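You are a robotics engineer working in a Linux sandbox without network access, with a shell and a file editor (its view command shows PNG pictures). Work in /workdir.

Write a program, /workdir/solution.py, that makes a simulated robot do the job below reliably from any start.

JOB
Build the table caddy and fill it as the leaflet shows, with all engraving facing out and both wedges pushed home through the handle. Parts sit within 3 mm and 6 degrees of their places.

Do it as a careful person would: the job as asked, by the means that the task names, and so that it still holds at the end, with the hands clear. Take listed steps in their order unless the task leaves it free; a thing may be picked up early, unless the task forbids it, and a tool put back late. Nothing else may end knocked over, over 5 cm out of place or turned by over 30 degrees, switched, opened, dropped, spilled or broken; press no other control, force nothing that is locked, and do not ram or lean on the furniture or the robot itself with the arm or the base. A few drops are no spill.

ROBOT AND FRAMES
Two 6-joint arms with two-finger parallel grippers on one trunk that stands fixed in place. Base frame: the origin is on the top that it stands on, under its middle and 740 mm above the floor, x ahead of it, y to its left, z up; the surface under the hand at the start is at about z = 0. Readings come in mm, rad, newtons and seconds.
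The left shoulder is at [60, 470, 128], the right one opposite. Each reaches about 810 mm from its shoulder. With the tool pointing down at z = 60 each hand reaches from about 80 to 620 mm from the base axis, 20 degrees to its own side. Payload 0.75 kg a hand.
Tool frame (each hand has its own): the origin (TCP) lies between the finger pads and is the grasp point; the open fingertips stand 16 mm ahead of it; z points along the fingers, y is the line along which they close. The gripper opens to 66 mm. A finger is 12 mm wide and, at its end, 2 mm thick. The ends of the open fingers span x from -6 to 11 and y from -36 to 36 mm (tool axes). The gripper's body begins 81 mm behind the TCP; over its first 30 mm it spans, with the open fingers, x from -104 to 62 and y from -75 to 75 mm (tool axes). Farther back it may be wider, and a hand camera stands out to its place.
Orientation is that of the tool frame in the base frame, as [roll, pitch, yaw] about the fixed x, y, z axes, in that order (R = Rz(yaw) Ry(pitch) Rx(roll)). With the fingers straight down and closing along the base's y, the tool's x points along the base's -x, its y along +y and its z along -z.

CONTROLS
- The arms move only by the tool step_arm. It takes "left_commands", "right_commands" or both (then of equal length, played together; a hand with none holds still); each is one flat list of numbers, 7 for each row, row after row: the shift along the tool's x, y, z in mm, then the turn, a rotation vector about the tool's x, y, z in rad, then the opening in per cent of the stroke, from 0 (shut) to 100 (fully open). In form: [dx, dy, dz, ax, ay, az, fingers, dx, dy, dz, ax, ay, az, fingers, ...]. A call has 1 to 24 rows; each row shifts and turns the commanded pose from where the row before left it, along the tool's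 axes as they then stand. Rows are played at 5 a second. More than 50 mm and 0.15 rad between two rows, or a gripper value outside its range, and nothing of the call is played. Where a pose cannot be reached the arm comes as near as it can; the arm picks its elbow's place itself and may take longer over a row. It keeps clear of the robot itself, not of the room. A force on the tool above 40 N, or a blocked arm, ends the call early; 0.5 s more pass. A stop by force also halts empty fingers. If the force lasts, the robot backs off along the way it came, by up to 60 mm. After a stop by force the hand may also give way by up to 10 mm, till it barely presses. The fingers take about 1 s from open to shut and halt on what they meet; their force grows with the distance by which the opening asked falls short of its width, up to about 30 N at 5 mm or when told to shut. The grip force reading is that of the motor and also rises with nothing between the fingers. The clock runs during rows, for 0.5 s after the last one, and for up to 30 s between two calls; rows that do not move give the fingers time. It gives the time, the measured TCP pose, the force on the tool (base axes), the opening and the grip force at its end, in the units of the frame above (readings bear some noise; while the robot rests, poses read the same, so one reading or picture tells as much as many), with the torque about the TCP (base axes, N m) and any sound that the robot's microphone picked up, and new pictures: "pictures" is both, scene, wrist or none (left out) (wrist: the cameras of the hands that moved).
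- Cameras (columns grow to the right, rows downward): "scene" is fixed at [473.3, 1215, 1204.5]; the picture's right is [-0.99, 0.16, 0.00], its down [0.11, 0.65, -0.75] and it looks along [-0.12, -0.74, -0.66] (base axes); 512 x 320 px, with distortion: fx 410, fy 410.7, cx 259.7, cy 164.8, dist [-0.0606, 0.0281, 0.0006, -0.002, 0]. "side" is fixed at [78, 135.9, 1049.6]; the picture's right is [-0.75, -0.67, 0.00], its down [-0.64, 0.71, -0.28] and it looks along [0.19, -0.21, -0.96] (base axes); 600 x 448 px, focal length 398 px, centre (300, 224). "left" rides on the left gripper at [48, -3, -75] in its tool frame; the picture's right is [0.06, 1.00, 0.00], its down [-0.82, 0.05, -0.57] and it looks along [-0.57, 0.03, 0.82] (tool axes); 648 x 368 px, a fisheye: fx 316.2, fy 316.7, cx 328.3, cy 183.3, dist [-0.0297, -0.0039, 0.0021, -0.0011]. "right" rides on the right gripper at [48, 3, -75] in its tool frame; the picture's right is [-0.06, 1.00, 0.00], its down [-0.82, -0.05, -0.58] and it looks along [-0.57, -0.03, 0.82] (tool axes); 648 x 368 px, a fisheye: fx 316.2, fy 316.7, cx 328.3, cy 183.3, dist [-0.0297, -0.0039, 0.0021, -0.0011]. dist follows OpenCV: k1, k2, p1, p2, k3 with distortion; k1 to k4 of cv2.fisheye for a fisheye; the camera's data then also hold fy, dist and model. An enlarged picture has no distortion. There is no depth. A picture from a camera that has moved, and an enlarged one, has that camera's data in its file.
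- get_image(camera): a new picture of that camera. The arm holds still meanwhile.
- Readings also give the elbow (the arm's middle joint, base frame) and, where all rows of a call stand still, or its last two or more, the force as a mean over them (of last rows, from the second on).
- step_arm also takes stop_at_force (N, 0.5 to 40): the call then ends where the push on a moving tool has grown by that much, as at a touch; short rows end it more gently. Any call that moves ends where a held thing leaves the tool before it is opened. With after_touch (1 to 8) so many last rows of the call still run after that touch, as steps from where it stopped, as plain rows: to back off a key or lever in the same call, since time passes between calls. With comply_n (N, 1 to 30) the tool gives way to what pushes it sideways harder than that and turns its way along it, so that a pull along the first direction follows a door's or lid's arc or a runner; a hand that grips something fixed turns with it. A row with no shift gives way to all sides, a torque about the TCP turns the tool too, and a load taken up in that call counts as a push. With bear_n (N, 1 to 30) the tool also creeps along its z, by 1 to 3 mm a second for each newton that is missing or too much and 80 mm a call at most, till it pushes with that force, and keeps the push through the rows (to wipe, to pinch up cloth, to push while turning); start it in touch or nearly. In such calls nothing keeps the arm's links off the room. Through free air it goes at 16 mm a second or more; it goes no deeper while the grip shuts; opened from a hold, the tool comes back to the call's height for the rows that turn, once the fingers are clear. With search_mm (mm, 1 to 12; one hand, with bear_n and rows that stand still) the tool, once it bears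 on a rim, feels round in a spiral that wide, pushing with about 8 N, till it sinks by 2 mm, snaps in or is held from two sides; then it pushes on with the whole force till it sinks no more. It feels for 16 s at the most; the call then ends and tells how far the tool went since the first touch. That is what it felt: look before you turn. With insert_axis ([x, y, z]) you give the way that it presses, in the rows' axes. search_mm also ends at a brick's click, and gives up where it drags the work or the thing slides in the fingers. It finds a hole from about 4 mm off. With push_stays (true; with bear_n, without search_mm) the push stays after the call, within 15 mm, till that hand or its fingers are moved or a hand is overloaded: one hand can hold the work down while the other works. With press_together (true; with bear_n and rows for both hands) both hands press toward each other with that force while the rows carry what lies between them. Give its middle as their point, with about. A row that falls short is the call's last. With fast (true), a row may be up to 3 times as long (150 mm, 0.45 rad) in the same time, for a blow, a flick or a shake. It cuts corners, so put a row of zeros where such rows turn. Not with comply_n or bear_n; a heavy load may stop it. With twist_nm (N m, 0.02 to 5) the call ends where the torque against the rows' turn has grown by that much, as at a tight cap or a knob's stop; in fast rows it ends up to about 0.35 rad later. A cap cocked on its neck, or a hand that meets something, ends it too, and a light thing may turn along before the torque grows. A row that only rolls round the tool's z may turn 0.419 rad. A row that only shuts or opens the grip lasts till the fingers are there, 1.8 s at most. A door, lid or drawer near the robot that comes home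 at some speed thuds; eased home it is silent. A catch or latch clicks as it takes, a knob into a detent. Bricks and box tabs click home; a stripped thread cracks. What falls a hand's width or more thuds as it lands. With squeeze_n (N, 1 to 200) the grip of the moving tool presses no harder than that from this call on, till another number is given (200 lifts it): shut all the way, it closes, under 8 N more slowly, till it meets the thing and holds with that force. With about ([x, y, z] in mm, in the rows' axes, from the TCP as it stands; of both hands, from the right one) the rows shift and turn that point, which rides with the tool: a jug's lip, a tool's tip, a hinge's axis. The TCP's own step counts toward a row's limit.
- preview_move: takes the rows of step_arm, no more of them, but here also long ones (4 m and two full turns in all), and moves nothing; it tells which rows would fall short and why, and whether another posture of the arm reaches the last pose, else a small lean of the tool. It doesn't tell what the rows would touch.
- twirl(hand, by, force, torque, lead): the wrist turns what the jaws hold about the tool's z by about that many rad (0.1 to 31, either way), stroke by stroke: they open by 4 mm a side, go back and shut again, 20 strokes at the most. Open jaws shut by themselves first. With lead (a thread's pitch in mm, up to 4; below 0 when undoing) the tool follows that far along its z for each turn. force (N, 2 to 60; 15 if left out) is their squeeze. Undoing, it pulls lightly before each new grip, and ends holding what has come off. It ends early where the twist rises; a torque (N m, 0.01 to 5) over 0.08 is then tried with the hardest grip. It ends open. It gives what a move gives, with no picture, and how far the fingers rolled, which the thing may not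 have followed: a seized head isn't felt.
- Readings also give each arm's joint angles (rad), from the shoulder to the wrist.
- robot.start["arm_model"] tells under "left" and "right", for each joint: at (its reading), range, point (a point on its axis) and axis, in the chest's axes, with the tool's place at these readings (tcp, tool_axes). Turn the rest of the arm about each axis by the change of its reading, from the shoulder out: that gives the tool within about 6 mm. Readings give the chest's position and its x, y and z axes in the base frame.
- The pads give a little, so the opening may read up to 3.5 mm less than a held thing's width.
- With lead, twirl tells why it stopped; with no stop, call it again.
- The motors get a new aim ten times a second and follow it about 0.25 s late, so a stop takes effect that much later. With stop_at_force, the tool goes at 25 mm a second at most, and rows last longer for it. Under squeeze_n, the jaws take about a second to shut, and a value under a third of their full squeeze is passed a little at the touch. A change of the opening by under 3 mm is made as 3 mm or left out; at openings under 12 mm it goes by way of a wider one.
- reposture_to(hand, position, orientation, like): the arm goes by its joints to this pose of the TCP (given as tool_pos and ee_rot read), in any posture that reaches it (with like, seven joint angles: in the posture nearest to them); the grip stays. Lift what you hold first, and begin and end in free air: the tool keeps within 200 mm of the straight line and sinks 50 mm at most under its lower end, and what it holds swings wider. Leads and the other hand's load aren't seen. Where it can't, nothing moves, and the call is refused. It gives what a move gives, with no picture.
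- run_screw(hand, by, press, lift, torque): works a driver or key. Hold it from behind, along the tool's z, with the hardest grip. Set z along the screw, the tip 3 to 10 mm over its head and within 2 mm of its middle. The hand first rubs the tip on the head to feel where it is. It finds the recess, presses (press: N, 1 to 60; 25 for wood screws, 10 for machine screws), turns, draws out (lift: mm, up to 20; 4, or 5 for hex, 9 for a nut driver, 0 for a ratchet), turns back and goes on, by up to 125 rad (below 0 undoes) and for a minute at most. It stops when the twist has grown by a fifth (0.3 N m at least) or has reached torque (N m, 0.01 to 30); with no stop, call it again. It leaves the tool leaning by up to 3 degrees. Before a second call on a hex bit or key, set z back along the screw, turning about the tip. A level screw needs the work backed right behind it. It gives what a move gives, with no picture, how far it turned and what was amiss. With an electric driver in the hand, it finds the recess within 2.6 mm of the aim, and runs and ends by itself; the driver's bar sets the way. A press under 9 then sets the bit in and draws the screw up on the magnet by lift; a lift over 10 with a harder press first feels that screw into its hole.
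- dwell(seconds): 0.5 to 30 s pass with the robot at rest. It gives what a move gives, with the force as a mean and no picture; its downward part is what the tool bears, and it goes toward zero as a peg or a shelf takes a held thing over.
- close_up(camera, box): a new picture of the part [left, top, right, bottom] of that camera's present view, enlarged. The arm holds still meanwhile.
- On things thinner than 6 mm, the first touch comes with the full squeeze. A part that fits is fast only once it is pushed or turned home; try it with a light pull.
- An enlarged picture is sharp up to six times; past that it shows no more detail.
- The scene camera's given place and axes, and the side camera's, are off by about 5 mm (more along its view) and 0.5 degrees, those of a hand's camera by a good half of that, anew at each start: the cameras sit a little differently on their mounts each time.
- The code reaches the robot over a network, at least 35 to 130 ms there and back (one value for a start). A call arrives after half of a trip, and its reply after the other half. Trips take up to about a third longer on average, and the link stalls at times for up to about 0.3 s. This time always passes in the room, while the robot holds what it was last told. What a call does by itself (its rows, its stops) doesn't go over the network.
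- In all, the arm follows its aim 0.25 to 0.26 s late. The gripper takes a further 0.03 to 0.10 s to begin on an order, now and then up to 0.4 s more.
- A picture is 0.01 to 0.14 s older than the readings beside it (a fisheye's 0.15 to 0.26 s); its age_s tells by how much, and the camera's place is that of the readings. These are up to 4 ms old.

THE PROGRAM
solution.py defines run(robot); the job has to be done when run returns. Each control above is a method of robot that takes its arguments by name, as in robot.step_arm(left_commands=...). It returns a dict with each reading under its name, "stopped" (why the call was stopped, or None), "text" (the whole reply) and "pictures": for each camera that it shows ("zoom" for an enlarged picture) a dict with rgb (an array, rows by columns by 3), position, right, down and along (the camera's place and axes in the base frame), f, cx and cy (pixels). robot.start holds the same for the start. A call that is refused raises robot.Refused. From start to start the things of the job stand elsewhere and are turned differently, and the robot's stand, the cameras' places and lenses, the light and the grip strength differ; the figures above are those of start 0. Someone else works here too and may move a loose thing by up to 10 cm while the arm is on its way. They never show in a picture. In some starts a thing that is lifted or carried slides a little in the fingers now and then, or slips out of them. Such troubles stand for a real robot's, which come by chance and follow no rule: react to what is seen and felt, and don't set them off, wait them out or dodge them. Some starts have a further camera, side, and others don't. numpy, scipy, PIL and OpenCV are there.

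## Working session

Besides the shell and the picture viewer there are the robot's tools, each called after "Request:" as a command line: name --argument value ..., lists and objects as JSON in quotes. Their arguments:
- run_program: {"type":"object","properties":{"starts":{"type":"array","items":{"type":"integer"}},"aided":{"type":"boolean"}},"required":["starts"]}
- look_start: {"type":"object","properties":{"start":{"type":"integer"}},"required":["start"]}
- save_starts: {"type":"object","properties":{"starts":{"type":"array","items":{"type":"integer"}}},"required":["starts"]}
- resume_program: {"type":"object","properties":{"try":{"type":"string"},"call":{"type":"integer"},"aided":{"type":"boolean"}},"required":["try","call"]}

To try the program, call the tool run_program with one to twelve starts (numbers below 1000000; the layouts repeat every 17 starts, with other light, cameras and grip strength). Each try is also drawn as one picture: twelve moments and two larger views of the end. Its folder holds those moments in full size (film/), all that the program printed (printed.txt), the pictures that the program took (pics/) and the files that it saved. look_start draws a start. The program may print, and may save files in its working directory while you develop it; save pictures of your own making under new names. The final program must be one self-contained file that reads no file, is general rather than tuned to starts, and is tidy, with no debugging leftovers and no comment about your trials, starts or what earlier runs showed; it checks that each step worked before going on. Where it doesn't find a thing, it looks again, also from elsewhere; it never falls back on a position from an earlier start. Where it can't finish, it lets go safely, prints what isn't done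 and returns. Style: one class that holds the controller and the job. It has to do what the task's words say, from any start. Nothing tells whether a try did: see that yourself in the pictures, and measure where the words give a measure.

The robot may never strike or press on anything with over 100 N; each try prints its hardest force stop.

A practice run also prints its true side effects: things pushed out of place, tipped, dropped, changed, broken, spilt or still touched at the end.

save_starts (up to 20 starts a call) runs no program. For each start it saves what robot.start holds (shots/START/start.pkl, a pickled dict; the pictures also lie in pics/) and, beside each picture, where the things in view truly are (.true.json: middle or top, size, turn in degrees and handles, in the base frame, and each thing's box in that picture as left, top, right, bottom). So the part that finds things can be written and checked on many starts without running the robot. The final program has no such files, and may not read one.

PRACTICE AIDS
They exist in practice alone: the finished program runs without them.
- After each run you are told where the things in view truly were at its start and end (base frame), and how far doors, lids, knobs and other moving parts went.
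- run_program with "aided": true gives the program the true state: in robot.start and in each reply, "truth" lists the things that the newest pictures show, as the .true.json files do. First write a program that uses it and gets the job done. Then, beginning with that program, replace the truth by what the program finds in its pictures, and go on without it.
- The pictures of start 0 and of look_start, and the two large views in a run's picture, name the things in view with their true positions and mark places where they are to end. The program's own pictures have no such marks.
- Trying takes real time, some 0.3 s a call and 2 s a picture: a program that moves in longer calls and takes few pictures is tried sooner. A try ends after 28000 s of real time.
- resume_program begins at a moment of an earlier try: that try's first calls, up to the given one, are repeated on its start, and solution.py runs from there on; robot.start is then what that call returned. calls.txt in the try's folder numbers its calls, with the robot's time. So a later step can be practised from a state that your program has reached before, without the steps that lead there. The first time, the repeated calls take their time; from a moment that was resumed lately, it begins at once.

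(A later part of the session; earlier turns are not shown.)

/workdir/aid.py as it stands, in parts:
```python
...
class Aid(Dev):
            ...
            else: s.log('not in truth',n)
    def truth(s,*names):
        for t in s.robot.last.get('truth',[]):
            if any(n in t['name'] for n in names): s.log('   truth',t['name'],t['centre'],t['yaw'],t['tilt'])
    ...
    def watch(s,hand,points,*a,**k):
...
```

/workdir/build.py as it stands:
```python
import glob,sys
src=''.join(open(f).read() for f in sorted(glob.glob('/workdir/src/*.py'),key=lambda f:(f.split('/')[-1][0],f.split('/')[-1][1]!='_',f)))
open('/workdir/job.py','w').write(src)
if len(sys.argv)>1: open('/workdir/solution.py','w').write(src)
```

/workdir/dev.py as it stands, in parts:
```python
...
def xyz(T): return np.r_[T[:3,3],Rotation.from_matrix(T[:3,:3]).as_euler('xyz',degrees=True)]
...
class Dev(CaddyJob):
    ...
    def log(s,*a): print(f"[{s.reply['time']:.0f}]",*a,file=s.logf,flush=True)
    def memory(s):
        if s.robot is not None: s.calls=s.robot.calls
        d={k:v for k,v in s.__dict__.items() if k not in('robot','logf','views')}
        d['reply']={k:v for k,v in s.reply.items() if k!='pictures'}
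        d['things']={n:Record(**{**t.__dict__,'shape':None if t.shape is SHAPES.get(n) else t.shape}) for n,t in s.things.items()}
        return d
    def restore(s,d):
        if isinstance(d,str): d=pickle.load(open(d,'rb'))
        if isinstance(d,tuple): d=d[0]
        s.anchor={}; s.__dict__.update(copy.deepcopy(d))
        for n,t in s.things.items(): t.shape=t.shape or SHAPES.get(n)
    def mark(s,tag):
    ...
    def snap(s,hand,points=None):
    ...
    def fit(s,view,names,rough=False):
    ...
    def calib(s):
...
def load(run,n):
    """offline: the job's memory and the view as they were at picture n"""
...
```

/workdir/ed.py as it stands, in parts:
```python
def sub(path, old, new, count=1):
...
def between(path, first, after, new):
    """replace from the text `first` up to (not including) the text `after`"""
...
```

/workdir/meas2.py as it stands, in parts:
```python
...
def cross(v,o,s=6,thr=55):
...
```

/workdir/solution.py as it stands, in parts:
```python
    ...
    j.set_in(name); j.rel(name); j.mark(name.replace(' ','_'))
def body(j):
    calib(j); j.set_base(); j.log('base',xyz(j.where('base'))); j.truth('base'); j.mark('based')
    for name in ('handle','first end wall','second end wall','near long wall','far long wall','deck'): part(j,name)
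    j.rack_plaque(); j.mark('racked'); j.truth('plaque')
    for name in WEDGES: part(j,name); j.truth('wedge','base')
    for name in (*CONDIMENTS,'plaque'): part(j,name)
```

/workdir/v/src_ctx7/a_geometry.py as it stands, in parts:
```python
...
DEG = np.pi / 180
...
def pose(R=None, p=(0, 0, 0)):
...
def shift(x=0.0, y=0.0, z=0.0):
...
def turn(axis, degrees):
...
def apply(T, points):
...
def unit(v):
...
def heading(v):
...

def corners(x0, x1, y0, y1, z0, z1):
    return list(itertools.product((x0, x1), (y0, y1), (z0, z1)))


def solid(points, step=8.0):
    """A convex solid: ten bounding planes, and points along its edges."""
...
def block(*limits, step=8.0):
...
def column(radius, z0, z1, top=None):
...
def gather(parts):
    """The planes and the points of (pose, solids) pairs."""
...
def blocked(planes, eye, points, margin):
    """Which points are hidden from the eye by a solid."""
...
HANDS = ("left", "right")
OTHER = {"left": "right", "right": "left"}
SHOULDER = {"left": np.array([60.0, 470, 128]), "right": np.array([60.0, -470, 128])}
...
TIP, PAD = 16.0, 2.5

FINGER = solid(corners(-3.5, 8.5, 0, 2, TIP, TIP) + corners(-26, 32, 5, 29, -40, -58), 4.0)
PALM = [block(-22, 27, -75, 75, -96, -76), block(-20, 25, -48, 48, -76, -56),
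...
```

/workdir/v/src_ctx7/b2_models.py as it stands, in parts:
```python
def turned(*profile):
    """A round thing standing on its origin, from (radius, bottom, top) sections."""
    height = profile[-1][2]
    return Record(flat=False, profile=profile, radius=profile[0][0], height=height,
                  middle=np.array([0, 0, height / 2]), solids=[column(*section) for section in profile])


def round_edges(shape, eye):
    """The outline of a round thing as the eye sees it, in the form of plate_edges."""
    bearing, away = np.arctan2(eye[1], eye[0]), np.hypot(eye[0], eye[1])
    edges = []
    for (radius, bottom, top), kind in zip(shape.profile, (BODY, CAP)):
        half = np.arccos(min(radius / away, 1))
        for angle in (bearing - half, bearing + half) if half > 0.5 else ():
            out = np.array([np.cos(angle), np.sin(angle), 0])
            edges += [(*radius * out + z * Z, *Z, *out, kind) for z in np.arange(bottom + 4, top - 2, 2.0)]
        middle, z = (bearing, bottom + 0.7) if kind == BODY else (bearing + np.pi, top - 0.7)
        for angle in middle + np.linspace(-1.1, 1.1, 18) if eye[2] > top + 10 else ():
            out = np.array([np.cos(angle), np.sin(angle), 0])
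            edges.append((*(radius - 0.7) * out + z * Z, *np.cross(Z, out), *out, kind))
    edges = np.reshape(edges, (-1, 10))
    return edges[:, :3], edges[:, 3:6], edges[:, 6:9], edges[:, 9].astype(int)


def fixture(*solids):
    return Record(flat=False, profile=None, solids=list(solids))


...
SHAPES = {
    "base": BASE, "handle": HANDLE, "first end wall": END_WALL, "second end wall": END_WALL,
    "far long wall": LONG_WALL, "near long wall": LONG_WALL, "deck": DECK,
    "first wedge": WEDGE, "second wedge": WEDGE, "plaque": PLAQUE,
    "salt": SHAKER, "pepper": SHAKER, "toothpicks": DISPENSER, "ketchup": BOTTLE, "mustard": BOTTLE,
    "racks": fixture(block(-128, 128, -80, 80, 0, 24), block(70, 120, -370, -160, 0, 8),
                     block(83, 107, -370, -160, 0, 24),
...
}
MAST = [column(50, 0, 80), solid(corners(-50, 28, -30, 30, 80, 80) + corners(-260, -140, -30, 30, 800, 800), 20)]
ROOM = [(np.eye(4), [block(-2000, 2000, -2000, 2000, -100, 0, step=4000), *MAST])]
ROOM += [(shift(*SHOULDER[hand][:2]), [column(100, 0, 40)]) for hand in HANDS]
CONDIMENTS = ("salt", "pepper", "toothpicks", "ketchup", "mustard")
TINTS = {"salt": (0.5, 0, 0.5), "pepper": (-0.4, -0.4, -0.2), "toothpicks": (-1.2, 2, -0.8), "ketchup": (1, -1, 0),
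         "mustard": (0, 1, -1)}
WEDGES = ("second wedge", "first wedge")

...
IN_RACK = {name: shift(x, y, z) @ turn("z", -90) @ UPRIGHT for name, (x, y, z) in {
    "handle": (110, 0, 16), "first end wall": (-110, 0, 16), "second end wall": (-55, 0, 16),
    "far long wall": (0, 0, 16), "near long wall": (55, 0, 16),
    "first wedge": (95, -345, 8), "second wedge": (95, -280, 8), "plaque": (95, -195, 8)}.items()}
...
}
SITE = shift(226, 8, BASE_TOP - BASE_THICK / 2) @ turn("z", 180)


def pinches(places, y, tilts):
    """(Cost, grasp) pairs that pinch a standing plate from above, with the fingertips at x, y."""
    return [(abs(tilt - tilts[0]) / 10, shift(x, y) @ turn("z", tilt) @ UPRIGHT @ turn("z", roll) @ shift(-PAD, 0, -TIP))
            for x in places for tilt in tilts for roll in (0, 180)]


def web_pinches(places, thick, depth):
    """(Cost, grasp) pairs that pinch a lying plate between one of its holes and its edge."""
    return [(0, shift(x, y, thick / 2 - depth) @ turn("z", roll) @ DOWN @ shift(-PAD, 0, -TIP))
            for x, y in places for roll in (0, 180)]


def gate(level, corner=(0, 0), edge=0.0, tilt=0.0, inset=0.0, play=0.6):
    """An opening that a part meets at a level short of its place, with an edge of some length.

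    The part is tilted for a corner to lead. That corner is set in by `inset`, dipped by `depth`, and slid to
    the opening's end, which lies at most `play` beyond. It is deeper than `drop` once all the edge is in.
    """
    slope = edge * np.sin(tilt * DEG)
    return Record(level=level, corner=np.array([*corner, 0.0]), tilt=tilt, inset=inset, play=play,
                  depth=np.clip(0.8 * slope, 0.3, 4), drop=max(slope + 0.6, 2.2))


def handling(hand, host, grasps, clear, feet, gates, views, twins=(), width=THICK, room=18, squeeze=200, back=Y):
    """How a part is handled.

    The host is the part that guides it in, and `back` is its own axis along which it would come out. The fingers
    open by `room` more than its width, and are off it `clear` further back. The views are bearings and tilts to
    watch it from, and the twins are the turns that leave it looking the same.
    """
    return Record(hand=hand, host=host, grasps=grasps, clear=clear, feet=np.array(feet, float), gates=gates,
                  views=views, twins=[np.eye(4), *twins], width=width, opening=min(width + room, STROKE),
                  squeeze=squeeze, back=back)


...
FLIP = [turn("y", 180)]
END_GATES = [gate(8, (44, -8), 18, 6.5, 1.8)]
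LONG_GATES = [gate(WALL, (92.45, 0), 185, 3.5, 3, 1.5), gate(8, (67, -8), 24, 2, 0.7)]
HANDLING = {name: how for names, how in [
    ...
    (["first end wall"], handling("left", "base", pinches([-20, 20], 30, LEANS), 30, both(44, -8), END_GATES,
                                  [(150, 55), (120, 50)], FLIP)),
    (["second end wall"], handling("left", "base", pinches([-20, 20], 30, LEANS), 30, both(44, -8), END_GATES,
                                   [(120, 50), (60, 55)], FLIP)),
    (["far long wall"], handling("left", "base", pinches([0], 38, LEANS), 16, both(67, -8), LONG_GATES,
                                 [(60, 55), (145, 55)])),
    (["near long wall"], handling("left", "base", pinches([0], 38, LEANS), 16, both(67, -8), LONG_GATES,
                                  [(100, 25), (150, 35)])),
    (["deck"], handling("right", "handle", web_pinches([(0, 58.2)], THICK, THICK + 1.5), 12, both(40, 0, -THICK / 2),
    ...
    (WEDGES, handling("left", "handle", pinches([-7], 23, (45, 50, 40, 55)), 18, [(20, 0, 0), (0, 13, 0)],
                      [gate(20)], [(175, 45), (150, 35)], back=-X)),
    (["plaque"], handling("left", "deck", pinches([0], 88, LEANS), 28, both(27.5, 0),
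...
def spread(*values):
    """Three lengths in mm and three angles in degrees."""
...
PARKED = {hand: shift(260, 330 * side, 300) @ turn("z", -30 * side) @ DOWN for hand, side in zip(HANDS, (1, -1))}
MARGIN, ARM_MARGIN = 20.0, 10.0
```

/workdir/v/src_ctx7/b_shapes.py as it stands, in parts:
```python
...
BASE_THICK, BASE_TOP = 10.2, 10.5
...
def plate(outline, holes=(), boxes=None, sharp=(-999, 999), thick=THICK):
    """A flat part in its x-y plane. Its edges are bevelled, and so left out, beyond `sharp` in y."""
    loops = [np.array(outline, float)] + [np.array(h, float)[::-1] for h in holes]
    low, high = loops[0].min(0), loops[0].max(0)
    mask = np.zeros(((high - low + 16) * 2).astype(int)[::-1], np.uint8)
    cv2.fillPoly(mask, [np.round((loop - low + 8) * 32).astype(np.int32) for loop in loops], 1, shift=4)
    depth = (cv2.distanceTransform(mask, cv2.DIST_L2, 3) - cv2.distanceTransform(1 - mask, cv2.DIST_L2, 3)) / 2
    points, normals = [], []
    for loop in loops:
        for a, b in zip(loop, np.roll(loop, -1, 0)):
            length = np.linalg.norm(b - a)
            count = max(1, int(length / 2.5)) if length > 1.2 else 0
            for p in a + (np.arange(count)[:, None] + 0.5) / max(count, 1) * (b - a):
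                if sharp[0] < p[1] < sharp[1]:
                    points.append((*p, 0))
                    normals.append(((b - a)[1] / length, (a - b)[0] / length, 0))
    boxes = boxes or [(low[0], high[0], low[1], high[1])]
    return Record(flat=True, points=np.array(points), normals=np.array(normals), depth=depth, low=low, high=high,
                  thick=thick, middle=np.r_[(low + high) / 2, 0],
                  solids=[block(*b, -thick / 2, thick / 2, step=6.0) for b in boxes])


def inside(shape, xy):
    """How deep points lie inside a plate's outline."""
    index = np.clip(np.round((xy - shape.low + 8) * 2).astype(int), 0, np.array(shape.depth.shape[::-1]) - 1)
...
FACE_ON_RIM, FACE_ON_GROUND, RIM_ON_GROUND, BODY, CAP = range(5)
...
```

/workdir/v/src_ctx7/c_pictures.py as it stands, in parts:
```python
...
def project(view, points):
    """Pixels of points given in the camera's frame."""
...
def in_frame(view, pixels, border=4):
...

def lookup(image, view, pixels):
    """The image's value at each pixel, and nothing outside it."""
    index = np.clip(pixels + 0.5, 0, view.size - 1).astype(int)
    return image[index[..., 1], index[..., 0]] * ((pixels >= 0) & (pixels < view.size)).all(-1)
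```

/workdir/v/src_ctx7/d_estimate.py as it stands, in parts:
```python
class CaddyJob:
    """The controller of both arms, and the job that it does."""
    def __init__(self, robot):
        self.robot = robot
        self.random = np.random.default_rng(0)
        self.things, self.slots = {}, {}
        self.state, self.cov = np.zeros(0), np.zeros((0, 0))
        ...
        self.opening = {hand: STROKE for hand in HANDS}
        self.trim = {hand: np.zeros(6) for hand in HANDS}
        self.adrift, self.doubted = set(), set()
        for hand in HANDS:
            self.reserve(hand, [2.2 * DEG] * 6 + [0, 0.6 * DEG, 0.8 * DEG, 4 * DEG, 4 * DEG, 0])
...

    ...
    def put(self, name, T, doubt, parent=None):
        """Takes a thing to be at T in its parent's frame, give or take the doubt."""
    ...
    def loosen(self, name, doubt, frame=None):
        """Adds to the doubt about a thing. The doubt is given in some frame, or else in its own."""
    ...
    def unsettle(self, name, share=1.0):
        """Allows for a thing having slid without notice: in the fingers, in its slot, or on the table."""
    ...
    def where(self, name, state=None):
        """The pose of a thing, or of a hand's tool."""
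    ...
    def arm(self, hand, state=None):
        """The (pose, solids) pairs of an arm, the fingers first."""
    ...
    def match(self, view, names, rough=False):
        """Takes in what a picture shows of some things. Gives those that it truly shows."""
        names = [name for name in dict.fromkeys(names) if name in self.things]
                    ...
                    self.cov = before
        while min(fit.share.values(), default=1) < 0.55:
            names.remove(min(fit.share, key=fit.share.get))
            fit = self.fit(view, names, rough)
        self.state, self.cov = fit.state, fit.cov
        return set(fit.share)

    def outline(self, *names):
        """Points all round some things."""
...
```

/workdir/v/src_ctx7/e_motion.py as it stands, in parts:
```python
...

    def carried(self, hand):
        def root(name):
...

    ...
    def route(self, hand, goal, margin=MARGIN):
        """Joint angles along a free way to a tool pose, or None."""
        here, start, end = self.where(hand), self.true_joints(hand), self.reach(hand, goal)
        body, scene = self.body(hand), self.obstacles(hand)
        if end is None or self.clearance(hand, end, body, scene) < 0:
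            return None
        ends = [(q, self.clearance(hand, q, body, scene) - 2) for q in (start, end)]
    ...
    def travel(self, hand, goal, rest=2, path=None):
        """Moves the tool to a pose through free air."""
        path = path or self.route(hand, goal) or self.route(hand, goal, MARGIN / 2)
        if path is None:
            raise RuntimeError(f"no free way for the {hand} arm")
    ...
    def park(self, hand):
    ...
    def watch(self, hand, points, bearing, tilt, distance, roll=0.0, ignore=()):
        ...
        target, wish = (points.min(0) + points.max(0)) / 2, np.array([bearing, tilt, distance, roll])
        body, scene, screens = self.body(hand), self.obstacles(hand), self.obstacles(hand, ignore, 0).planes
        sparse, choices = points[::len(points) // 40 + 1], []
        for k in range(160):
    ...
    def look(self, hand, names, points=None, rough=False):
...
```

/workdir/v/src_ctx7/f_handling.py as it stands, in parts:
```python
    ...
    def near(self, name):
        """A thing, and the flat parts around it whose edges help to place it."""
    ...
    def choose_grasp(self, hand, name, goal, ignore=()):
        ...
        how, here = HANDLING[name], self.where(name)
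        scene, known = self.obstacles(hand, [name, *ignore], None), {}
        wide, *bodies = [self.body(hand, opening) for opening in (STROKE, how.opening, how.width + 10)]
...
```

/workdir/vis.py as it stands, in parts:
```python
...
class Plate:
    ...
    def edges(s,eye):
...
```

```bash
cd /workdir; cat > t.py <<'E'
from ed import *
# ---- shapes: probes
sub(B,'''    boxes = boxes or [(low[0], high[0], low[1], high[1])]
    return Record(flat=True, points=np.array(points), normals=np.array(normals), depth=depth, low=low, high=high,
                  thick=thick, middle=np.r_[(low + high) / 2, 0],
                  solids=[block(*b, -thick / 2, thick / 2, step=6.0) for b in boxes])
''','''    boxes = boxes or [(low[0], high[0], low[1], high[1])]
    shape = Record(flat=True, profile=None, points=np.array(points), normals=np.array(normals), depth=depth, low=low,
                   high=high, thick=thick, middle=np.r_[(low + high) / 2, 0],
                   solids=[block(*b, -thick / 2, thick / 2, step=6.0) for b in boxes])
    grid = np.array(list(itertools.product(*np.linspace(low - 7, high + 7, (14, 14)[0]).T, [0])))
    shape.covered, shape.beside = (grid[side * inside(shape, grid[:, :2]) > 2.5] for side in (1, -1))
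    return shape
'''.replace('(14, 14)[0]','13'))
sub(M,'''    return Record(flat=False, profile=profile, radius=profile[0][0], height=height,
                  middle=np.array([0, 0, height / 2]), solids=[column(*section) for section in profile])
''','''    radius, levels = profile[0][0], np.linspace(0.1, 0.85, 4) * profile[0][2]
    return Record(flat=False, profile=profile, radius=radius, middle=np.array([0, 0, height / 2]),
                  solids=[column(*section) for section in profile],
                  covered=lattice([0], [-0.6 * radius, 0.6 * radius], levels),
                  beside=lattice([0], [-radius - 8, radius + 8], levels))
''')
sub(B,"np.array(list(itertools.product(*np.linspace(low - 7, high + 7, 13).T, [0])))","lattice(*np.linspace(low - 7, high + 7, 13).T, [0])")
sub(A,'''def corners(x0, x1, y0, y1, z0, z1):
    return list(itertools.product((x0, x1), (y0, y1), (z0, z1)))
''','''def lattice(xs, ys, zs):
    return np.array(list(itertools.product(xs, ys, zs)), float)


def corners(x0, x1, y0, y1, z0, z1):
    return lattice((x0, x1), (y0, y1), (z0, z1))
''')
sub(A,"solid(corners(-3.5, 8.5, 0, 2, TIP, TIP) + corners(-26, 32, 5, 29, -40, -58), 4.0)","solid([*corners(-3.5, 8.5, 0, 2, TIP, TIP), *corners(-26, 32, 5, 29, -40, -58)], 4.0)")
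sub(M,"solid(corners(-50, 28, -30, 30, 80, 80) + corners(-260, -140, -30, 30, 800, 800), 20)]","\n        solid([*corners(-50, 28, -30, 30, 80, 80), *corners(-260, -140, -30, 30, 800, 800)], 20)]")
sub(M,"MAST = [column(50, 0, 80), \n","MAST = [column(50, 0, 80),\n")
sub(M,'''def fixture(*solids):
    return Record(flat=False, profile=None, solids=list(solids))
''','''def fixture(solids, covered=(), beside=()):
    """A thing to keep off. It is found by the points that it covers, and those just beside it."""
    return Record(flat=False, profile=None, solids=solids, middle=np.zeros(3), covered=np.array(covered),
                  beside=np.array(beside))
''')
between(M,'''    "racks": fixture(''','''MAST =''','''    "racks": fixture([block(-128, 128, -80, 80, 0, 24), block(70, 120, -370, -160, 0, 8),
                      block(83, 107, -370, -160, 0, 24),
                      block(-92, 22, -576, -564, 0, 19), block(-92, 22, -506, -494, 0, 19)],
                     [*lattice([-118, -83, 0, 83, 118], [-68, -60, 60, 68], [8]),
                      *lattice([82, 108], [-360, -310, -240, -170], [8])],
                     [*lattice([-83, -28, 28, 83], [-90, 90], [0]), *lattice([-142], [-50, 0, 50], [0]),
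                      *lattice([60], [-360, -310, -240, -170], [0]), *lattice([95], [-382, -148], [0])]),
    "walls": fixture([block(380, 900, -1500, 900, 0, 900, step=4000),
                      block(-900, 900, -1500, -875, 0, 900, step=4000)]),
    "leaflet": fixture([solid([*corners(-98, 98, -211, 211, 0, 0), *corners(0, 0, -211, 211, 268, 268)])],
                       [*lattice([-94], np.linspace(-202, 202, 9), [10]), *lattice([-80], [-202, 202], [50])],
                       [*lattice([-106], np.linspace(-202, 202, 9), [0]), *lattice([-94, -80], [-222, 222], [0])]),
}
''')
sub(M,'''WEDGES = (''','''
# Bounds on log(red / green), log(green / blue) and log(green), each less the table's.
WOOD = ((0.2, 0.33, -9), (0.6, 0.95, 9))
COLOURS = {"salt": ((0.09, 0.06, -0.6), (0.3, 0.35, 9)), "pepper": ((-0.1, -0.1, -9), (0.35, 0.45, -0.85)),
           "toothpicks": ((-9, 0.2, -9), (-0.22, 9, 9)), "ketchup": ((0.75, -9, -9), (9, 9, 9)),
           "mustard": ((0.25, 0.95, -9), (0.7, 9, 9)), "leaflet": ((0.09, 0.06, 0), (0.3, 0.35, 9))}
WEDGES = (''')
between(C,"def lookup(","",'''def sight_lines(view):
    """The direction that each cell of 8 by 8 pixels of a fisheye picture sees, in the camera's frame."""
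    cells = np.stack(np.meshgrid(np.arange(4, view.size[0], 8), np.arange(4, view.size[1], 8)), -1)
    bent = (cells - view.centre) / view.focal
    radius = np.linalg.norm(bent, axis=2, keepdims=True)
    angle = radius / (1 + view.fisheye[0] * radius ** 2)
    return np.dstack([unit(bent) * np.sin(angle), np.cos(angle)]), in_frame(view, cells, 0)


def make_scan(view, camera, arms):
    """A whole picture made ready for searching: its colours as they differ from the table's."""
    rays, framed = sight_lines(view)
    rays, eye = rays @ camera[:3, :3].T, camera[:3, 3]
    ends = eye + rays * eye[2] / np.maximum(-rays[..., 2:], 0.2)
    free = framed & ~blocked(arms, eye, ends.reshape(-1, 3), 2.0).reshape(framed.shape)
    tones = np.log(view.rgb + 6) @ np.float32([[1, 0, 0], [-1, 1, 1], [0, -1, 0]])
    ground = tones[4::8, 4::8][free & (np.abs(ends[..., :2] - [280, 0]) < [240, 560]).all(-1)]
    warmth = ground[:, 0] + ground[:, 1]
    table = np.median(ground[warmth <= np.quantile(warmth, 0.3)], axis=0)
    return Record(view=view, camera=camera, ends=ends, free=free, tones=tones - table)


def evidence(scan, colour, screens):
    """For each pixel, 1 where it has the colour, 0 where it hasn't, and -1 where a known thing hides the table."""
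    hidden = blocked(screens, scan.camera[:3, 3], scan.ends.reshape(-1, 3), 1.0).reshape(scan.free.shape)
    hidden = np.kron(hidden | ~scan.free, np.ones((8, 8), bool))
    marks = np.where(hidden, -1, ((scan.tones > colour[0]) & (scan.tones < colour[1])).all(-1))
    marks[[0, -1]] = marks[:, [0, -1]] = -1
    return marks


def likeness(shape, stance, places, scans, marks):
    """How well the scans show a thing at each of some places (x, y and heading), from 0 to 1."""
    R = Rotation.from_rotvec(places[:, 2:] * Z).as_matrix()
    origins, R = R @ stance[:3, 3] + places * [1, 1, 0], R @ stance[:3, :3]
    probes, split = np.vstack([shape.covered, shape.beside]), [0, len(shape.covered)]
    hits, seen = np.zeros((2, len(places), 2))
    for scan, image in zip(scans, marks):
        sights, axes = origins - scan.camera[:3, 3], R.copy()
        if shape.profile:
            axes[..., 1] = unit(np.cross(R[..., 2], sights))
        points = (probes @ axes.transpose(0, 2, 1) + sights[:, None]) @ scan.camera[:3, :3]
        pixels = np.clip(project(scan.view, points.astype(np.float32)) + 0.5, 0, scan.view.size - 1).astype(int)
        values = image[pixels[..., 1], pixels[..., 0]]
        weights = np.minimum(400 / np.linalg.norm(sights, axis=1, keepdims=True), 1) ** 4
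        hits += weights * np.add.reduceat(values > 0, split, axis=1, dtype=int)
        seen += weights * np.add.reduceat(values >= 0, split, axis=1, dtype=int)
    doubt = 0.15 * np.array([len(shape.covered), len(shape.beside)])
    return hits[:, 0] / (seen + doubt)[:, 0] * ((seen - hits) / (seen + doubt))[:, 1] ** 2


''')
E
python3 t.py; cat > src/g_finding.py <<'E'
    # ------------------------------------------------------------ finding

    def search(self, name, stance, screens):
        """Where the scans best show a thing that stands in some way: its likeness there, and its pose."""
        shape = SHAPES[name]
        marks = [evidence(scan, COLOURS.get(name, WOOD), screens) for scan in self.scans]
        places = self.random.uniform((40, -680, -np.pi), (700, 400, np.pi), (20000, 3))
        for step in (20, 12, 8, 5, 3, 2, 1):
            scores = likeness(shape, stance, places, self.scans, marks)
            elite = places[np.argsort(-scores)[:int(5 * step)]]
            places = np.vstack([elite, np.repeat(elite, 30, 0)])
            places[len(elite):] += self.random.normal(size=(30 * len(elite), 3)) * step * [1, 1, 0.01]
        return scores.max(), shift(*elite[0, :2]) @ turn("z", elite[0, 2] / DEG) @ stance

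E
python3 build.py; cat > fs.py <<'E'
import pickle,time,sys
from dev import *
d=pickle.load(open('v/survey.pkl','rb'))
j=CaddyJob.__new__(CaddyJob); j.random=np.random.default_rng(0)
for s,(P,V) in d.items():
    scans={}
    for n,v in V.items():
        v.rgb=v.rgb.astype(np.float32)
        try: scans[n]=make_scan(v,v.camera,v.screens)
        except Exception as e: print('scan',n,e)
    P={k:v for k,v in P.items() if k in SHAPES}; known=[]
    def go(name,stance,ns):
        j.scans=[scans[n] for n in ns if n in scans]; t=time.process_time()
        sc,T=j.search(name,stance,gather(ROOM[1:]+[(np.eye(4),MAST)]+[(P[k],SHAPES[k].solids) for k in known]).planes)
        e=(xyz(T)-xyz(P[name]))[[0,1,5]] if name in P else xyz(T)[[0,1,5]]
        print(s,name,round(sc,2),e.round(0)[:2 if name in CONDIMENTS else 3],f'{time.process_time()-t:.1f}s',end=' | ')
    go('base',shift(z=5),[1]); known+=['base']
    go('racks',np.eye(4),[8,13,15,19]); known+=['racks','walls','handle','plaque']
    go('leaflet',np.eye(4),[8,15,17,19,20,21]); known+=['leaflet']
    go('deck',shift(z=22),[6,23,24]); known+=['deck']; print()
    for n in CONDIMENTS:
        go(n,np.eye(4),[1,6,8,20,21,22,23,24])
        if n=='mustard' and s in(13,16): go(n,shift(z=21)@turn('y',90)@shift(z=-73),[1,6,8,20,21,22,23,24])
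    print()
E
python3 fs.py
```

```text
2 base 0.51 [   3.    1. -178.] 1.1s | 2 racks 0.62 [ 7. -4. -0.] 0.9s | 2 leaflet 0.41 [ 6. -7. -1.] 0.8s | 2 deck 0.52 [ -1.  -3. 167.] 2.6s | 
2 salt 0.64 [ 2. -0.] 0.7s | 2 pepper 0.65 [-9. -7.] 0.7s | 2 toothpicks 0.69 [-8. -1.] 0.7s | 2 ketchup 0.88 [-3. -3.] 0.8s | 2 mustard 0.85 [ 1. -0.] 0.7s | 
3 base 0.6 [ 2. -5. -0.] 1.0s | 3 racks 0.65 [ 8. -4. -2.] 0.8s | 3 leaflet 0.46 [-38. -59.   0.] 0.7s | 3 deck 0.72 [1. 2. 2.] 2.4s | 
3 salt 0.74 [-8.  7.] 0.8s | 3 pepper 0.79 [-3. -0.] 0.7s | 3 toothpicks 0.81 [-6.  3.] 0.7s | 3 ketchup 0.59 [ 3. 13.] 0.7s | 3 mustard 0.67 [12.  1.] 0.8s | 
5 base 0.63 [ 2.  3. -2.] 1.1s | 5 racks 0.65 [ 6. -2. -2.] 1.0s | 5 leaflet 0.45 [ -2. -46.   3.] 0.8s | 5 deck 0.68 [ 0.  1. -0.] 2.7s | 
5 salt 0.81 [-1. -3.] 0.8s | 5 pepper 0.67 [ 1. -5.] 0.9s | 5 toothpicks 0.34 [0. 5.] 0.8s | 5 ketchup 0.73 [-2. -1.] 0.7s | 5 mustard 0.71 [ 1. -2.] 0.8s | 
6 base 0.64 [ 1.  4. -1.] 1.1s | 6 racks 0.64 [ 7. -5. -2.] 0.9s | 6 leaflet 0.44 [-3. -4. -1.] 0.8s | 6 deck 0.59 [ -1.   1. 182.] 2.5s | 
6 salt 0.68 [-3. 18.] 0.7s | 6 pepper 0.81 [-5. -2.] 0.7s | 6 toothpicks 0.73 [-6.  5.] 0.9s | 6 ketchup 0.81 [-3. -0.] 0.8s | 6 mustard 0.5 [3. 2.] 0.7s | 
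13 base 0.63 [   0.    3. -179.] 1.0s | 13 racks 0.65 [ 3. -0. -1.] 0.9s | 13 leaflet 0.52 [-1. -0.  0.] 0.8s | 13 deck 0.69 [ 2. -0.  1.] 2.7s | 
13 salt 0.74 [-1.  4.] 0.8s | 13 pepper 0.59 [-244.  -42.] 0.8s | 13 toothpicks 0.31 [ 9. -1.] 0.8s | 13 ketchup 0.76 [2. 2.] 0.8s | 13 mustard 0.3 [18. 28.] 0.7s | 13 mustard 0.84 [-27. -32.] 0.8s | 
16 base 0.59 [   3.   -2. -181.] 1.1s | 16 racks 0.65 [ 6.  0. -1.] 0.9s | 16 leaflet 0.41 [-3.  7. -0.] 0.7s | 16 deck 0.66 [ 2. -0.  0.] 2.5s | 
16 salt 0.78 [-3. -1.] 0.8s | 16 pepper 0.69 [-2. -7.] 0.7s | 16 toothpicks 0.72 [-5.  2.] 0.7s | 16 ketchup 0.6 [-10.   6.] 0.7s | 16 mustard 0.6 [-1.  3.] 0.7s | 16 mustard 0.51 [ 5. -5.] 0.7s | 
25 base 0.57 [ -1.   2. 180.] 1.0s | 25 racks 0.63 [ 4.  1. -1.] 0.8s | 25 leaflet 0.43 [-2. -4. -1.] 0.8s | 25 deck 0.63 [ -2.  -0. -15.] 2.5s | 
25 salt 0.77 [-4.  2.] 0.7s | 25 pepper 0.64 [-5. -2.] 0.7s | 25 toothpicks 0.56 [-2. -0.] 0.7s | 25 ketchup 0.88 [-4. -3.] 0.7s | 25 mustard 0.75 [-0. -1.] 0.7s | /workdir/fs.py:23: UserWarning: Gimbal lock detected. Setting third angle to zero since it is not possible to uniquely determine all angles.
  if n=='mustard' and s in(13,16): go(n,shift(z=21)@turn('y',90)@shift(z=-73),[1,6,8,20,21,22,23,24])
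```

```bash
cd /workdir; cat > t.py <<'E'
from ed import *
# ---- round edges from any side
between(M,"        middle, z = (bearing, bottom + 0.7)","    edges = np.reshape",'''        z, end = (bottom + 0.7, -Z) if kind == BODY else (top - 0.7, Z)
        for angle in bearing + np.pi * ((eye - z * Z) @ end > 0) + np.linspace(-1.1, 1.1, 18):
            out = np.array([np.cos(angle), np.sin(angle), 0])
            edges.append((*(radius - 0.7) * out + z * Z, *np.cross(Z, out), *out + end, kind))
''')
sub(M,"CONDIMENTS = (",'''UNEXPLORED = {"table": block(-2000, 2000, -2000, 2000, -900, 150, step=4000),
              "back": block(480, 2000, -350, 350, 0, 900, step=4000),
              "side": block(-2000, 2000, -2000, -570, 0, 900, step=4000)}
CONDIMENTS = (''')
sub(M,"SITE = shift(226, 8, BASE_TOP - BASE_THICK / 2) @ turn(\"z\", 180)\n",'''SITE = shift(226, 8, BASE_TOP - BASE_THICK / 2) @ turn("z", 180)
ENGRAVED = {"far long wall": (45, 15, 38), "near long wall": (45, 15, 38), "plaque": (18, 45, 100)}


def stances(name):
    """The ways that a thing may rest on the table."""
    shape = SHAPES[name]
    if shape.profile:
        return [np.eye(4), shift(z=shape.radius) @ turn("y", 90) @ shift(*-shape.middle)]
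    if name in IN_RACK:
        return [shift(z=shape.thick / 2) @ turn("y", flip) @ shift(*-shape.middle) for flip in (0, 180)]
    return [shift(z={"base": SITE[2, 3], "deck": 22}.get(name, 0))]
''')
sub(M,'''def gate(level, corner=(0, 0), edge=0.0, tilt=0.0, inset=0.0, play=0.6):''','''def gate(level, corner=(0, 0), edge=0.0, tilt=0.0, inset=0.0, play=0.6, sides=(1, -1, 1, -1)):''')
sub(M,'''It is deeper than `drop` once all the edge is in.
''','''It is deeper than `drop` once all the edge is in.
    The sides tell which corner leads in each attempt, with 0 for neither.
''')
sub(M,"inset=inset, play=play,","inset=inset, play=play, sides=sides,")
sub(M,"gate(8, (67, -8), 24, 2, 0.7)]","gate(8, (67, -8), 24, 2, 0.7, sides=(0, 0, 1, 0, -1))]")
sub(M,"squeeze=200, back=Y):","squeeze=200, back=Y,\n             aside=(0, 0, 0)):")
sub(M,"squeeze=squeeze, back=back)","squeeze=squeeze, back=back, aside=np.array(aside))")
sub(M,'''and the twins are the turns that leave it looking the same.
''','''and the twins are the turns that leave it looking the same. It has room to swerve towards
    `aside`, in its own frame, on its way in.
''')
sub(M,"[(150, 55), (120, 50)], FLIP)),","[(150, 55), (120, 50)], FLIP, aside=-Z)),")
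sub(M,"[(120, 50), (60, 55)], FLIP)),","[(120, 50), (60, 55)], FLIP, aside=Z)),")
sub(M,"                                 [(60, 55), (145, 55)])),","                                 [(60, 55), (145, 55)], aside=-Z)),")
sub(M,"[(100, 25), (150, 35)])),","[(100, 25), (150, 35)], aside=-Z)),")
sub(M,"back=-X)),","back=-X, aside=Y)),")
sub(M,"MARGIN, ARM_MARGIN",'''SCANS = {"left": [(330, 245), (430, 120), (330, 20)],
         "right": [(200, -120), (400, -100), (520, -230), (570, -400), (420, -520), (220, -520), (330, -300)]}
MARGIN, ARM_MARGIN''')
# ---- estimate
sub(D,"        self.adrift, self.doubted = set(), set()\n","        self.adrift, self.missing, self.scans, self.unexplored = set(), set(), [], dict(UNEXPLORED)\n")
sub(D,'''        while min(fit.share.values(), default=1) < 0.55:
            names.remove(min(fit.share, key=fit.share.get))
''','''        self.missing = {name for name, share in fit.share.items() if share < 0.45 and fit.count[name] > 60}
        while min(fit.share.values(), default=1) < 0.55:
            names.remove(min(fit.share, key=fit.share.get))
''')
sub(D,"        self.state, self.cov = fit.state, fit.cov\n","        self.state, self.cov, self.missing = fit.state, fit.cov, self.missing - set(fit.share)\n")
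sub(D,"Gives those that it truly shows.","Gives those that it shows, and notes those missing.")
# ---- motion
between(E,"    def carried(","    def body(",'''    def carried(self, by):
        """The things that go along with a hand or with another thing."""
        own = [name for name, thing in self.things.items() if thing.shape and thing.parent == by]
        return own + [name for other in own for name in self.carried(other)]

    def scene(self, ignore):
        """The (pose, solids) pairs of the room and of the things in it."""
        return ROOM + [(self.where(name), thing.shape.solids)
                       for name, thing in self.things.items() if thing.shape and name not in ignore]

    def obstacles(self, hand, ignore=(), other_arm=True):
        """Everything that this arm must keep off."""
        scene = gather(self.scene([*ignore, *self.carried(hand)])
                       + [(np.eye(4), [zone]) for zone in self.unexplored.values()])
        if other_arm:
            scene.planes = np.vstack([scene.planes, gather(self.arm(OTHER[hand])).planes - [0, 0, 0, ARM_MARGIN]])
        return scene

''')
sub(E,"body, scene, screens = self.body(hand), self.obstacles(hand), self.obstacles(hand, ignore, 0).planes\n",
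"body, scene = self.body(hand), self.obstacles(hand)\n        screens = gather(self.scene([*ignore, *self.carried(hand)]) + self.arm(OTHER[hand])).planes\n")
sub(E,"path = path or self.route(hand, goal) or self.route(hand, goal, MARGIN / 2)\n","for margin in (MARGIN, MARGIN / 2, MARGIN / 2, MARGIN / 3):\n            path = path or self.route(hand, goal, margin)\n")
sub(F,"[name, *ignore], None), {}","[name, *ignore], False), {}")
E
python3 t.py; cat > src/g_finding.py <<'E'
    # ------------------------------------------------------------ finding

    def visit(self, points, tilt, distance, swing=0.0, roll=0.0, ignore=(), hand=None):
        """Brings a camera to view some points from its shoulder's side, or swung from there. Gives its hand."""
        middle = points.mean(0)
        hand = hand or HANDS[int(middle[1] < 60)]
        self.park(OTHER[hand])
        bearing = heading(middle - SHOULDER[hand]) + swing
        return hand if self.watch(hand, points, bearing, tilt, distance, roll, ignore) else None

    def scan(self, place, hand=None):
        """Takes a picture of the table around a place, to search in."""
        hand = self.visit(np.array([[*place, 0.0]]), 20, 350, ignore=list(self.things), hand=hand)
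        if hand:
            view, own = self.snap(hand), self.arm(hand)
            self.match(view, ["base", "deck", *IN_RACK], True)
            arms = gather(own[:2] + own[3:] + self.arm(OTHER[hand])).planes
            self.scans.append(make_scan(view, self.where(hand + " camera"), arms))

    def search(self, name, wrong):
        """How well the scans show a thing where they show it best, and its pose there. Wrong places are left out."""
        shape, screens = SHAPES[name], gather(self.scene([name, *self.carried(name)])[1:] + [(np.eye(4), MAST)]).planes
        marks, results = [evidence(scan, COLOURS.get(name, WOOD), screens) for scan in self.scans], []
        for stance in stances(name):
            places = self.random.uniform((40, -680, -np.pi), (700, 400, np.pi), (20000, 3))
            for step in (20, 12, 8, 5, 3, 2, 1):
                scores = likeness(shape, stance, places, self.scans, marks)
                for place in wrong:
                    scores[np.linalg.norm(places[:, :2] - place, axis=1) < 30] = 0
                elite = places[np.argsort(-scores)[:5 * step]]
                places = np.vstack([elite, np.repeat(elite, 30, 0)])
                places[len(elite):] += self.random.normal(size=(30 * len(elite), 3)) * step * [1, 1, 0.01]
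            results.append((scores.max(), shift(*elite[0, :2]) @ turn("z", elite[0, 2] / DEG) @ stance))
        return max(results, key=lambda result: result[0])

    def suppose(self, name, T):
        """Takes a thing to rest at about the pose that a search gave."""
        self.put(name, T, np.zeros(6))
        doubt = spread(8, 8, 4, 6, 6, 5) if name == "deck" else spread(8, 8, 0.3, 0.1, 0.1, 3)
        self.loosen(name, doubt, shift(*apply(T, SHAPES[name].middle)))

    def confirm(self, name, T, hand=None):
        """Looks closely at where a search has a thing. Tells whether it is there, either way round."""
        self.suppose(name, T)
        points, middle = self.outline(name), apply(T, SHAPES[name].middle)
        standing = SHAPES[name].profile and T[2, 2] > 0.5
        hand = self.visit(points, 40 if standing else 15, 280, ignore=[name, *self.carried(name)], hand=hand)
        if not hand:
            return False
        view, shares = self.snap(hand, np.vstack([points + step for step in corners(-15, 15, -15, 15, 0, 0)])), []
        choices = [T, shift(*middle) @ turn("z", 180) @ shift(*-middle) @ T]
        for choice in choices:
            self.suppose(name, choice)
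            shares.append(self.fit(view, [name], True).share.get(name, 0))
        self.suppose(name, choices[int(shares[1] > shares[0] + 0.03)])
        return max(shares) > 0.65 and name in self.match(view, [name], True)

    def find(self, name, confirm):
        """Searches for a thing and makes sure of it. As long as it isn't found, more of the table is scanned."""
        wrong = []
        for _ in range(8):
            score, T = self.search(name, wrong)
            if score > 0.25 and confirm(name, T):
                return
            self.suppose(name, shift(z=-1000))
            if score > 0.25:
                wrong = wrong[-2:] + [apply(T, SHAPES[name].middle)[:2]]
            for _ in range(2):
                self.scan(self.random.uniform((150, -550), (550, 250)))
        raise RuntimeError(f"the {name} isn't found")

    def check(self, name, swing=0.0):
        """Looks again at a thing where it should be, and tells whether it is there."""
        self.unsettle(name)
        points = self.outline(name)
        hand = self.visit(points, 25 if name in ("base", "deck") else 40, 290, swing, ignore=[name, *self.carried(name)])
        return hand and name in self.look(hand, self.near(name), points, True)

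    def confirm_racks(self, name, T):
        """Looks for the plates in the main rack, and sees which way their engraving faces."""
        self.suppose(name, T)
        for part, slot in IN_RACK.items():
            self.put(part, slot, spread(1.5, 0.3, 0.6, 1.5, 0.3, 0.2), name)
        plates, seen = list(IN_RACK)[:5], set()
        for swing in (-25, 30):
            if self.visit(self.outline(*plates), 35, 330, swing, ignore=[name, *plates], hand="left"):
                view = self.snap("left", self.outline(*plates))
                seen |= self.match(view, plates, True)
        return len(seen) > 3

    def confirm_leaflet(self, name, T):
        self.put(name, T, np.zeros(6))
        return True

    def calibrate(self, hand):
        """Looks at the base from several sides, which shows how the arm's joints differ from their readings."""
        self.scans, seen = [], 0
        for tilt, distance, swing, roll in [(15, 300, 0, 0), (25, 280, 0, 70), (25, 280, 0, -70), (48, 320, 20, 0)]:
            if "base" in self.things:
                points = self.outline("base")
                seen += bool(self.visit(points, tilt, distance, swing, roll, ["base"], hand)
                             and self.look(hand, ["base"], points, True))
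            if not seen:
                self.scan(SITE[:2, 3], hand)
                self.find("base", lambda name, T: self.confirm(name, T, hand))
                seen = 1

    def survey(self):
        """Finds everything on the table, while the hands keep out of what hasn't been seen."""
        for hand in HANDS:
            self.park(hand)
        for hand in HANDS[::-1]:
            self.calibrate(hand)
        self.scans = []
        for place in SCANS["left"]:
            self.scan(place, "left")
        self.find("racks", self.confirm_racks)
        self.put("walls", np.eye(4), np.zeros(6), "racks")
        del self.unexplored["side"]
        for place in SCANS["right"]:
            self.scan(place, "right")
        self.find("leaflet", self.confirm_leaflet)
        del self.unexplored["back"]
        for name in ("deck", *CONDIMENTS[::-1]):
            self.find(name, self.confirm)
        del self.unexplored["table"]

E
python3 build.py
cat > t.py <<'E'
from ed import *
sub('dev.py',"if k not in('robot','logf','views')}","if k not in('robot','logf','views','scans')}")
sub('dev.py',"s.anchor={}; s.__dict__","s.anchor={}; s.scans=[]; s.unexplored={}; s.__dict__")
sub('aid.py',"    def truth(s,*names):",'''    def search(s,name,wrong):
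        t=time.process_time(); r=super().search(name,wrong); s.log('SEARCH',name,round(r[0],2),apply(r[1],SHAPES[name].middle).round(),round(heading(r[1][:3,0])),'up' if r[1][2,2]>.5 else 'lying',len(s.scans),f'{time.process_time()-t:.1f}s'); return r
    def confirm(s,name,T,hand=None):
        ok=super().confirm(name,T,hand); T=s.where(name); s.log('CONFIRM',name,bool(ok),apply(T,SHAPES[name].middle).round(1),round(heading(T[:3,0]),1),'tilt',round(np.degrees(np.arccos(np.clip(T[2,2],-1,1))),1)); return ok
    def scan(s,*a,**k):
        n=len(s.scans); super().scan(*a,**k)
        if len(s.scans)>n: s.scans[-1].n=s.n; s.log('scan',s.n,a)
    def truth(s,*names):''')
E
python3 t.py; cat > dev_survey.py <<'E'
import sys
sys.path.insert(0,'/workdir')
from aid import *
def run(robot):
    j=Aid(robot)
    try:
        j.survey()
    except Exception: j.log(traceback.format_exc())
    for n in j.things:
        if n in SHAPES: j.log('FOUND',n,apply(j.where(n),SHAPES[n].middle).round(1),round(heading(j.where(n)[:3,0]),1))
    j.calib(); j.mark('surveyed')
    for sc in j.scans: sc.view=Record(**{k:v for k,v in vars(sc.view).items() if k not in('rgb','linear','edges')}); sc.tones=sc.tones.astype(np.float16)
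    pickle.dump(j.scans,open('scans.pkl','wb'))
E
cp dev_survey.py solution.py; df -h /workdir | tail -1; du -sh runs
```

```text
/dev/vda        252G  8.5G   73G  11% /
6.9G	runs
```

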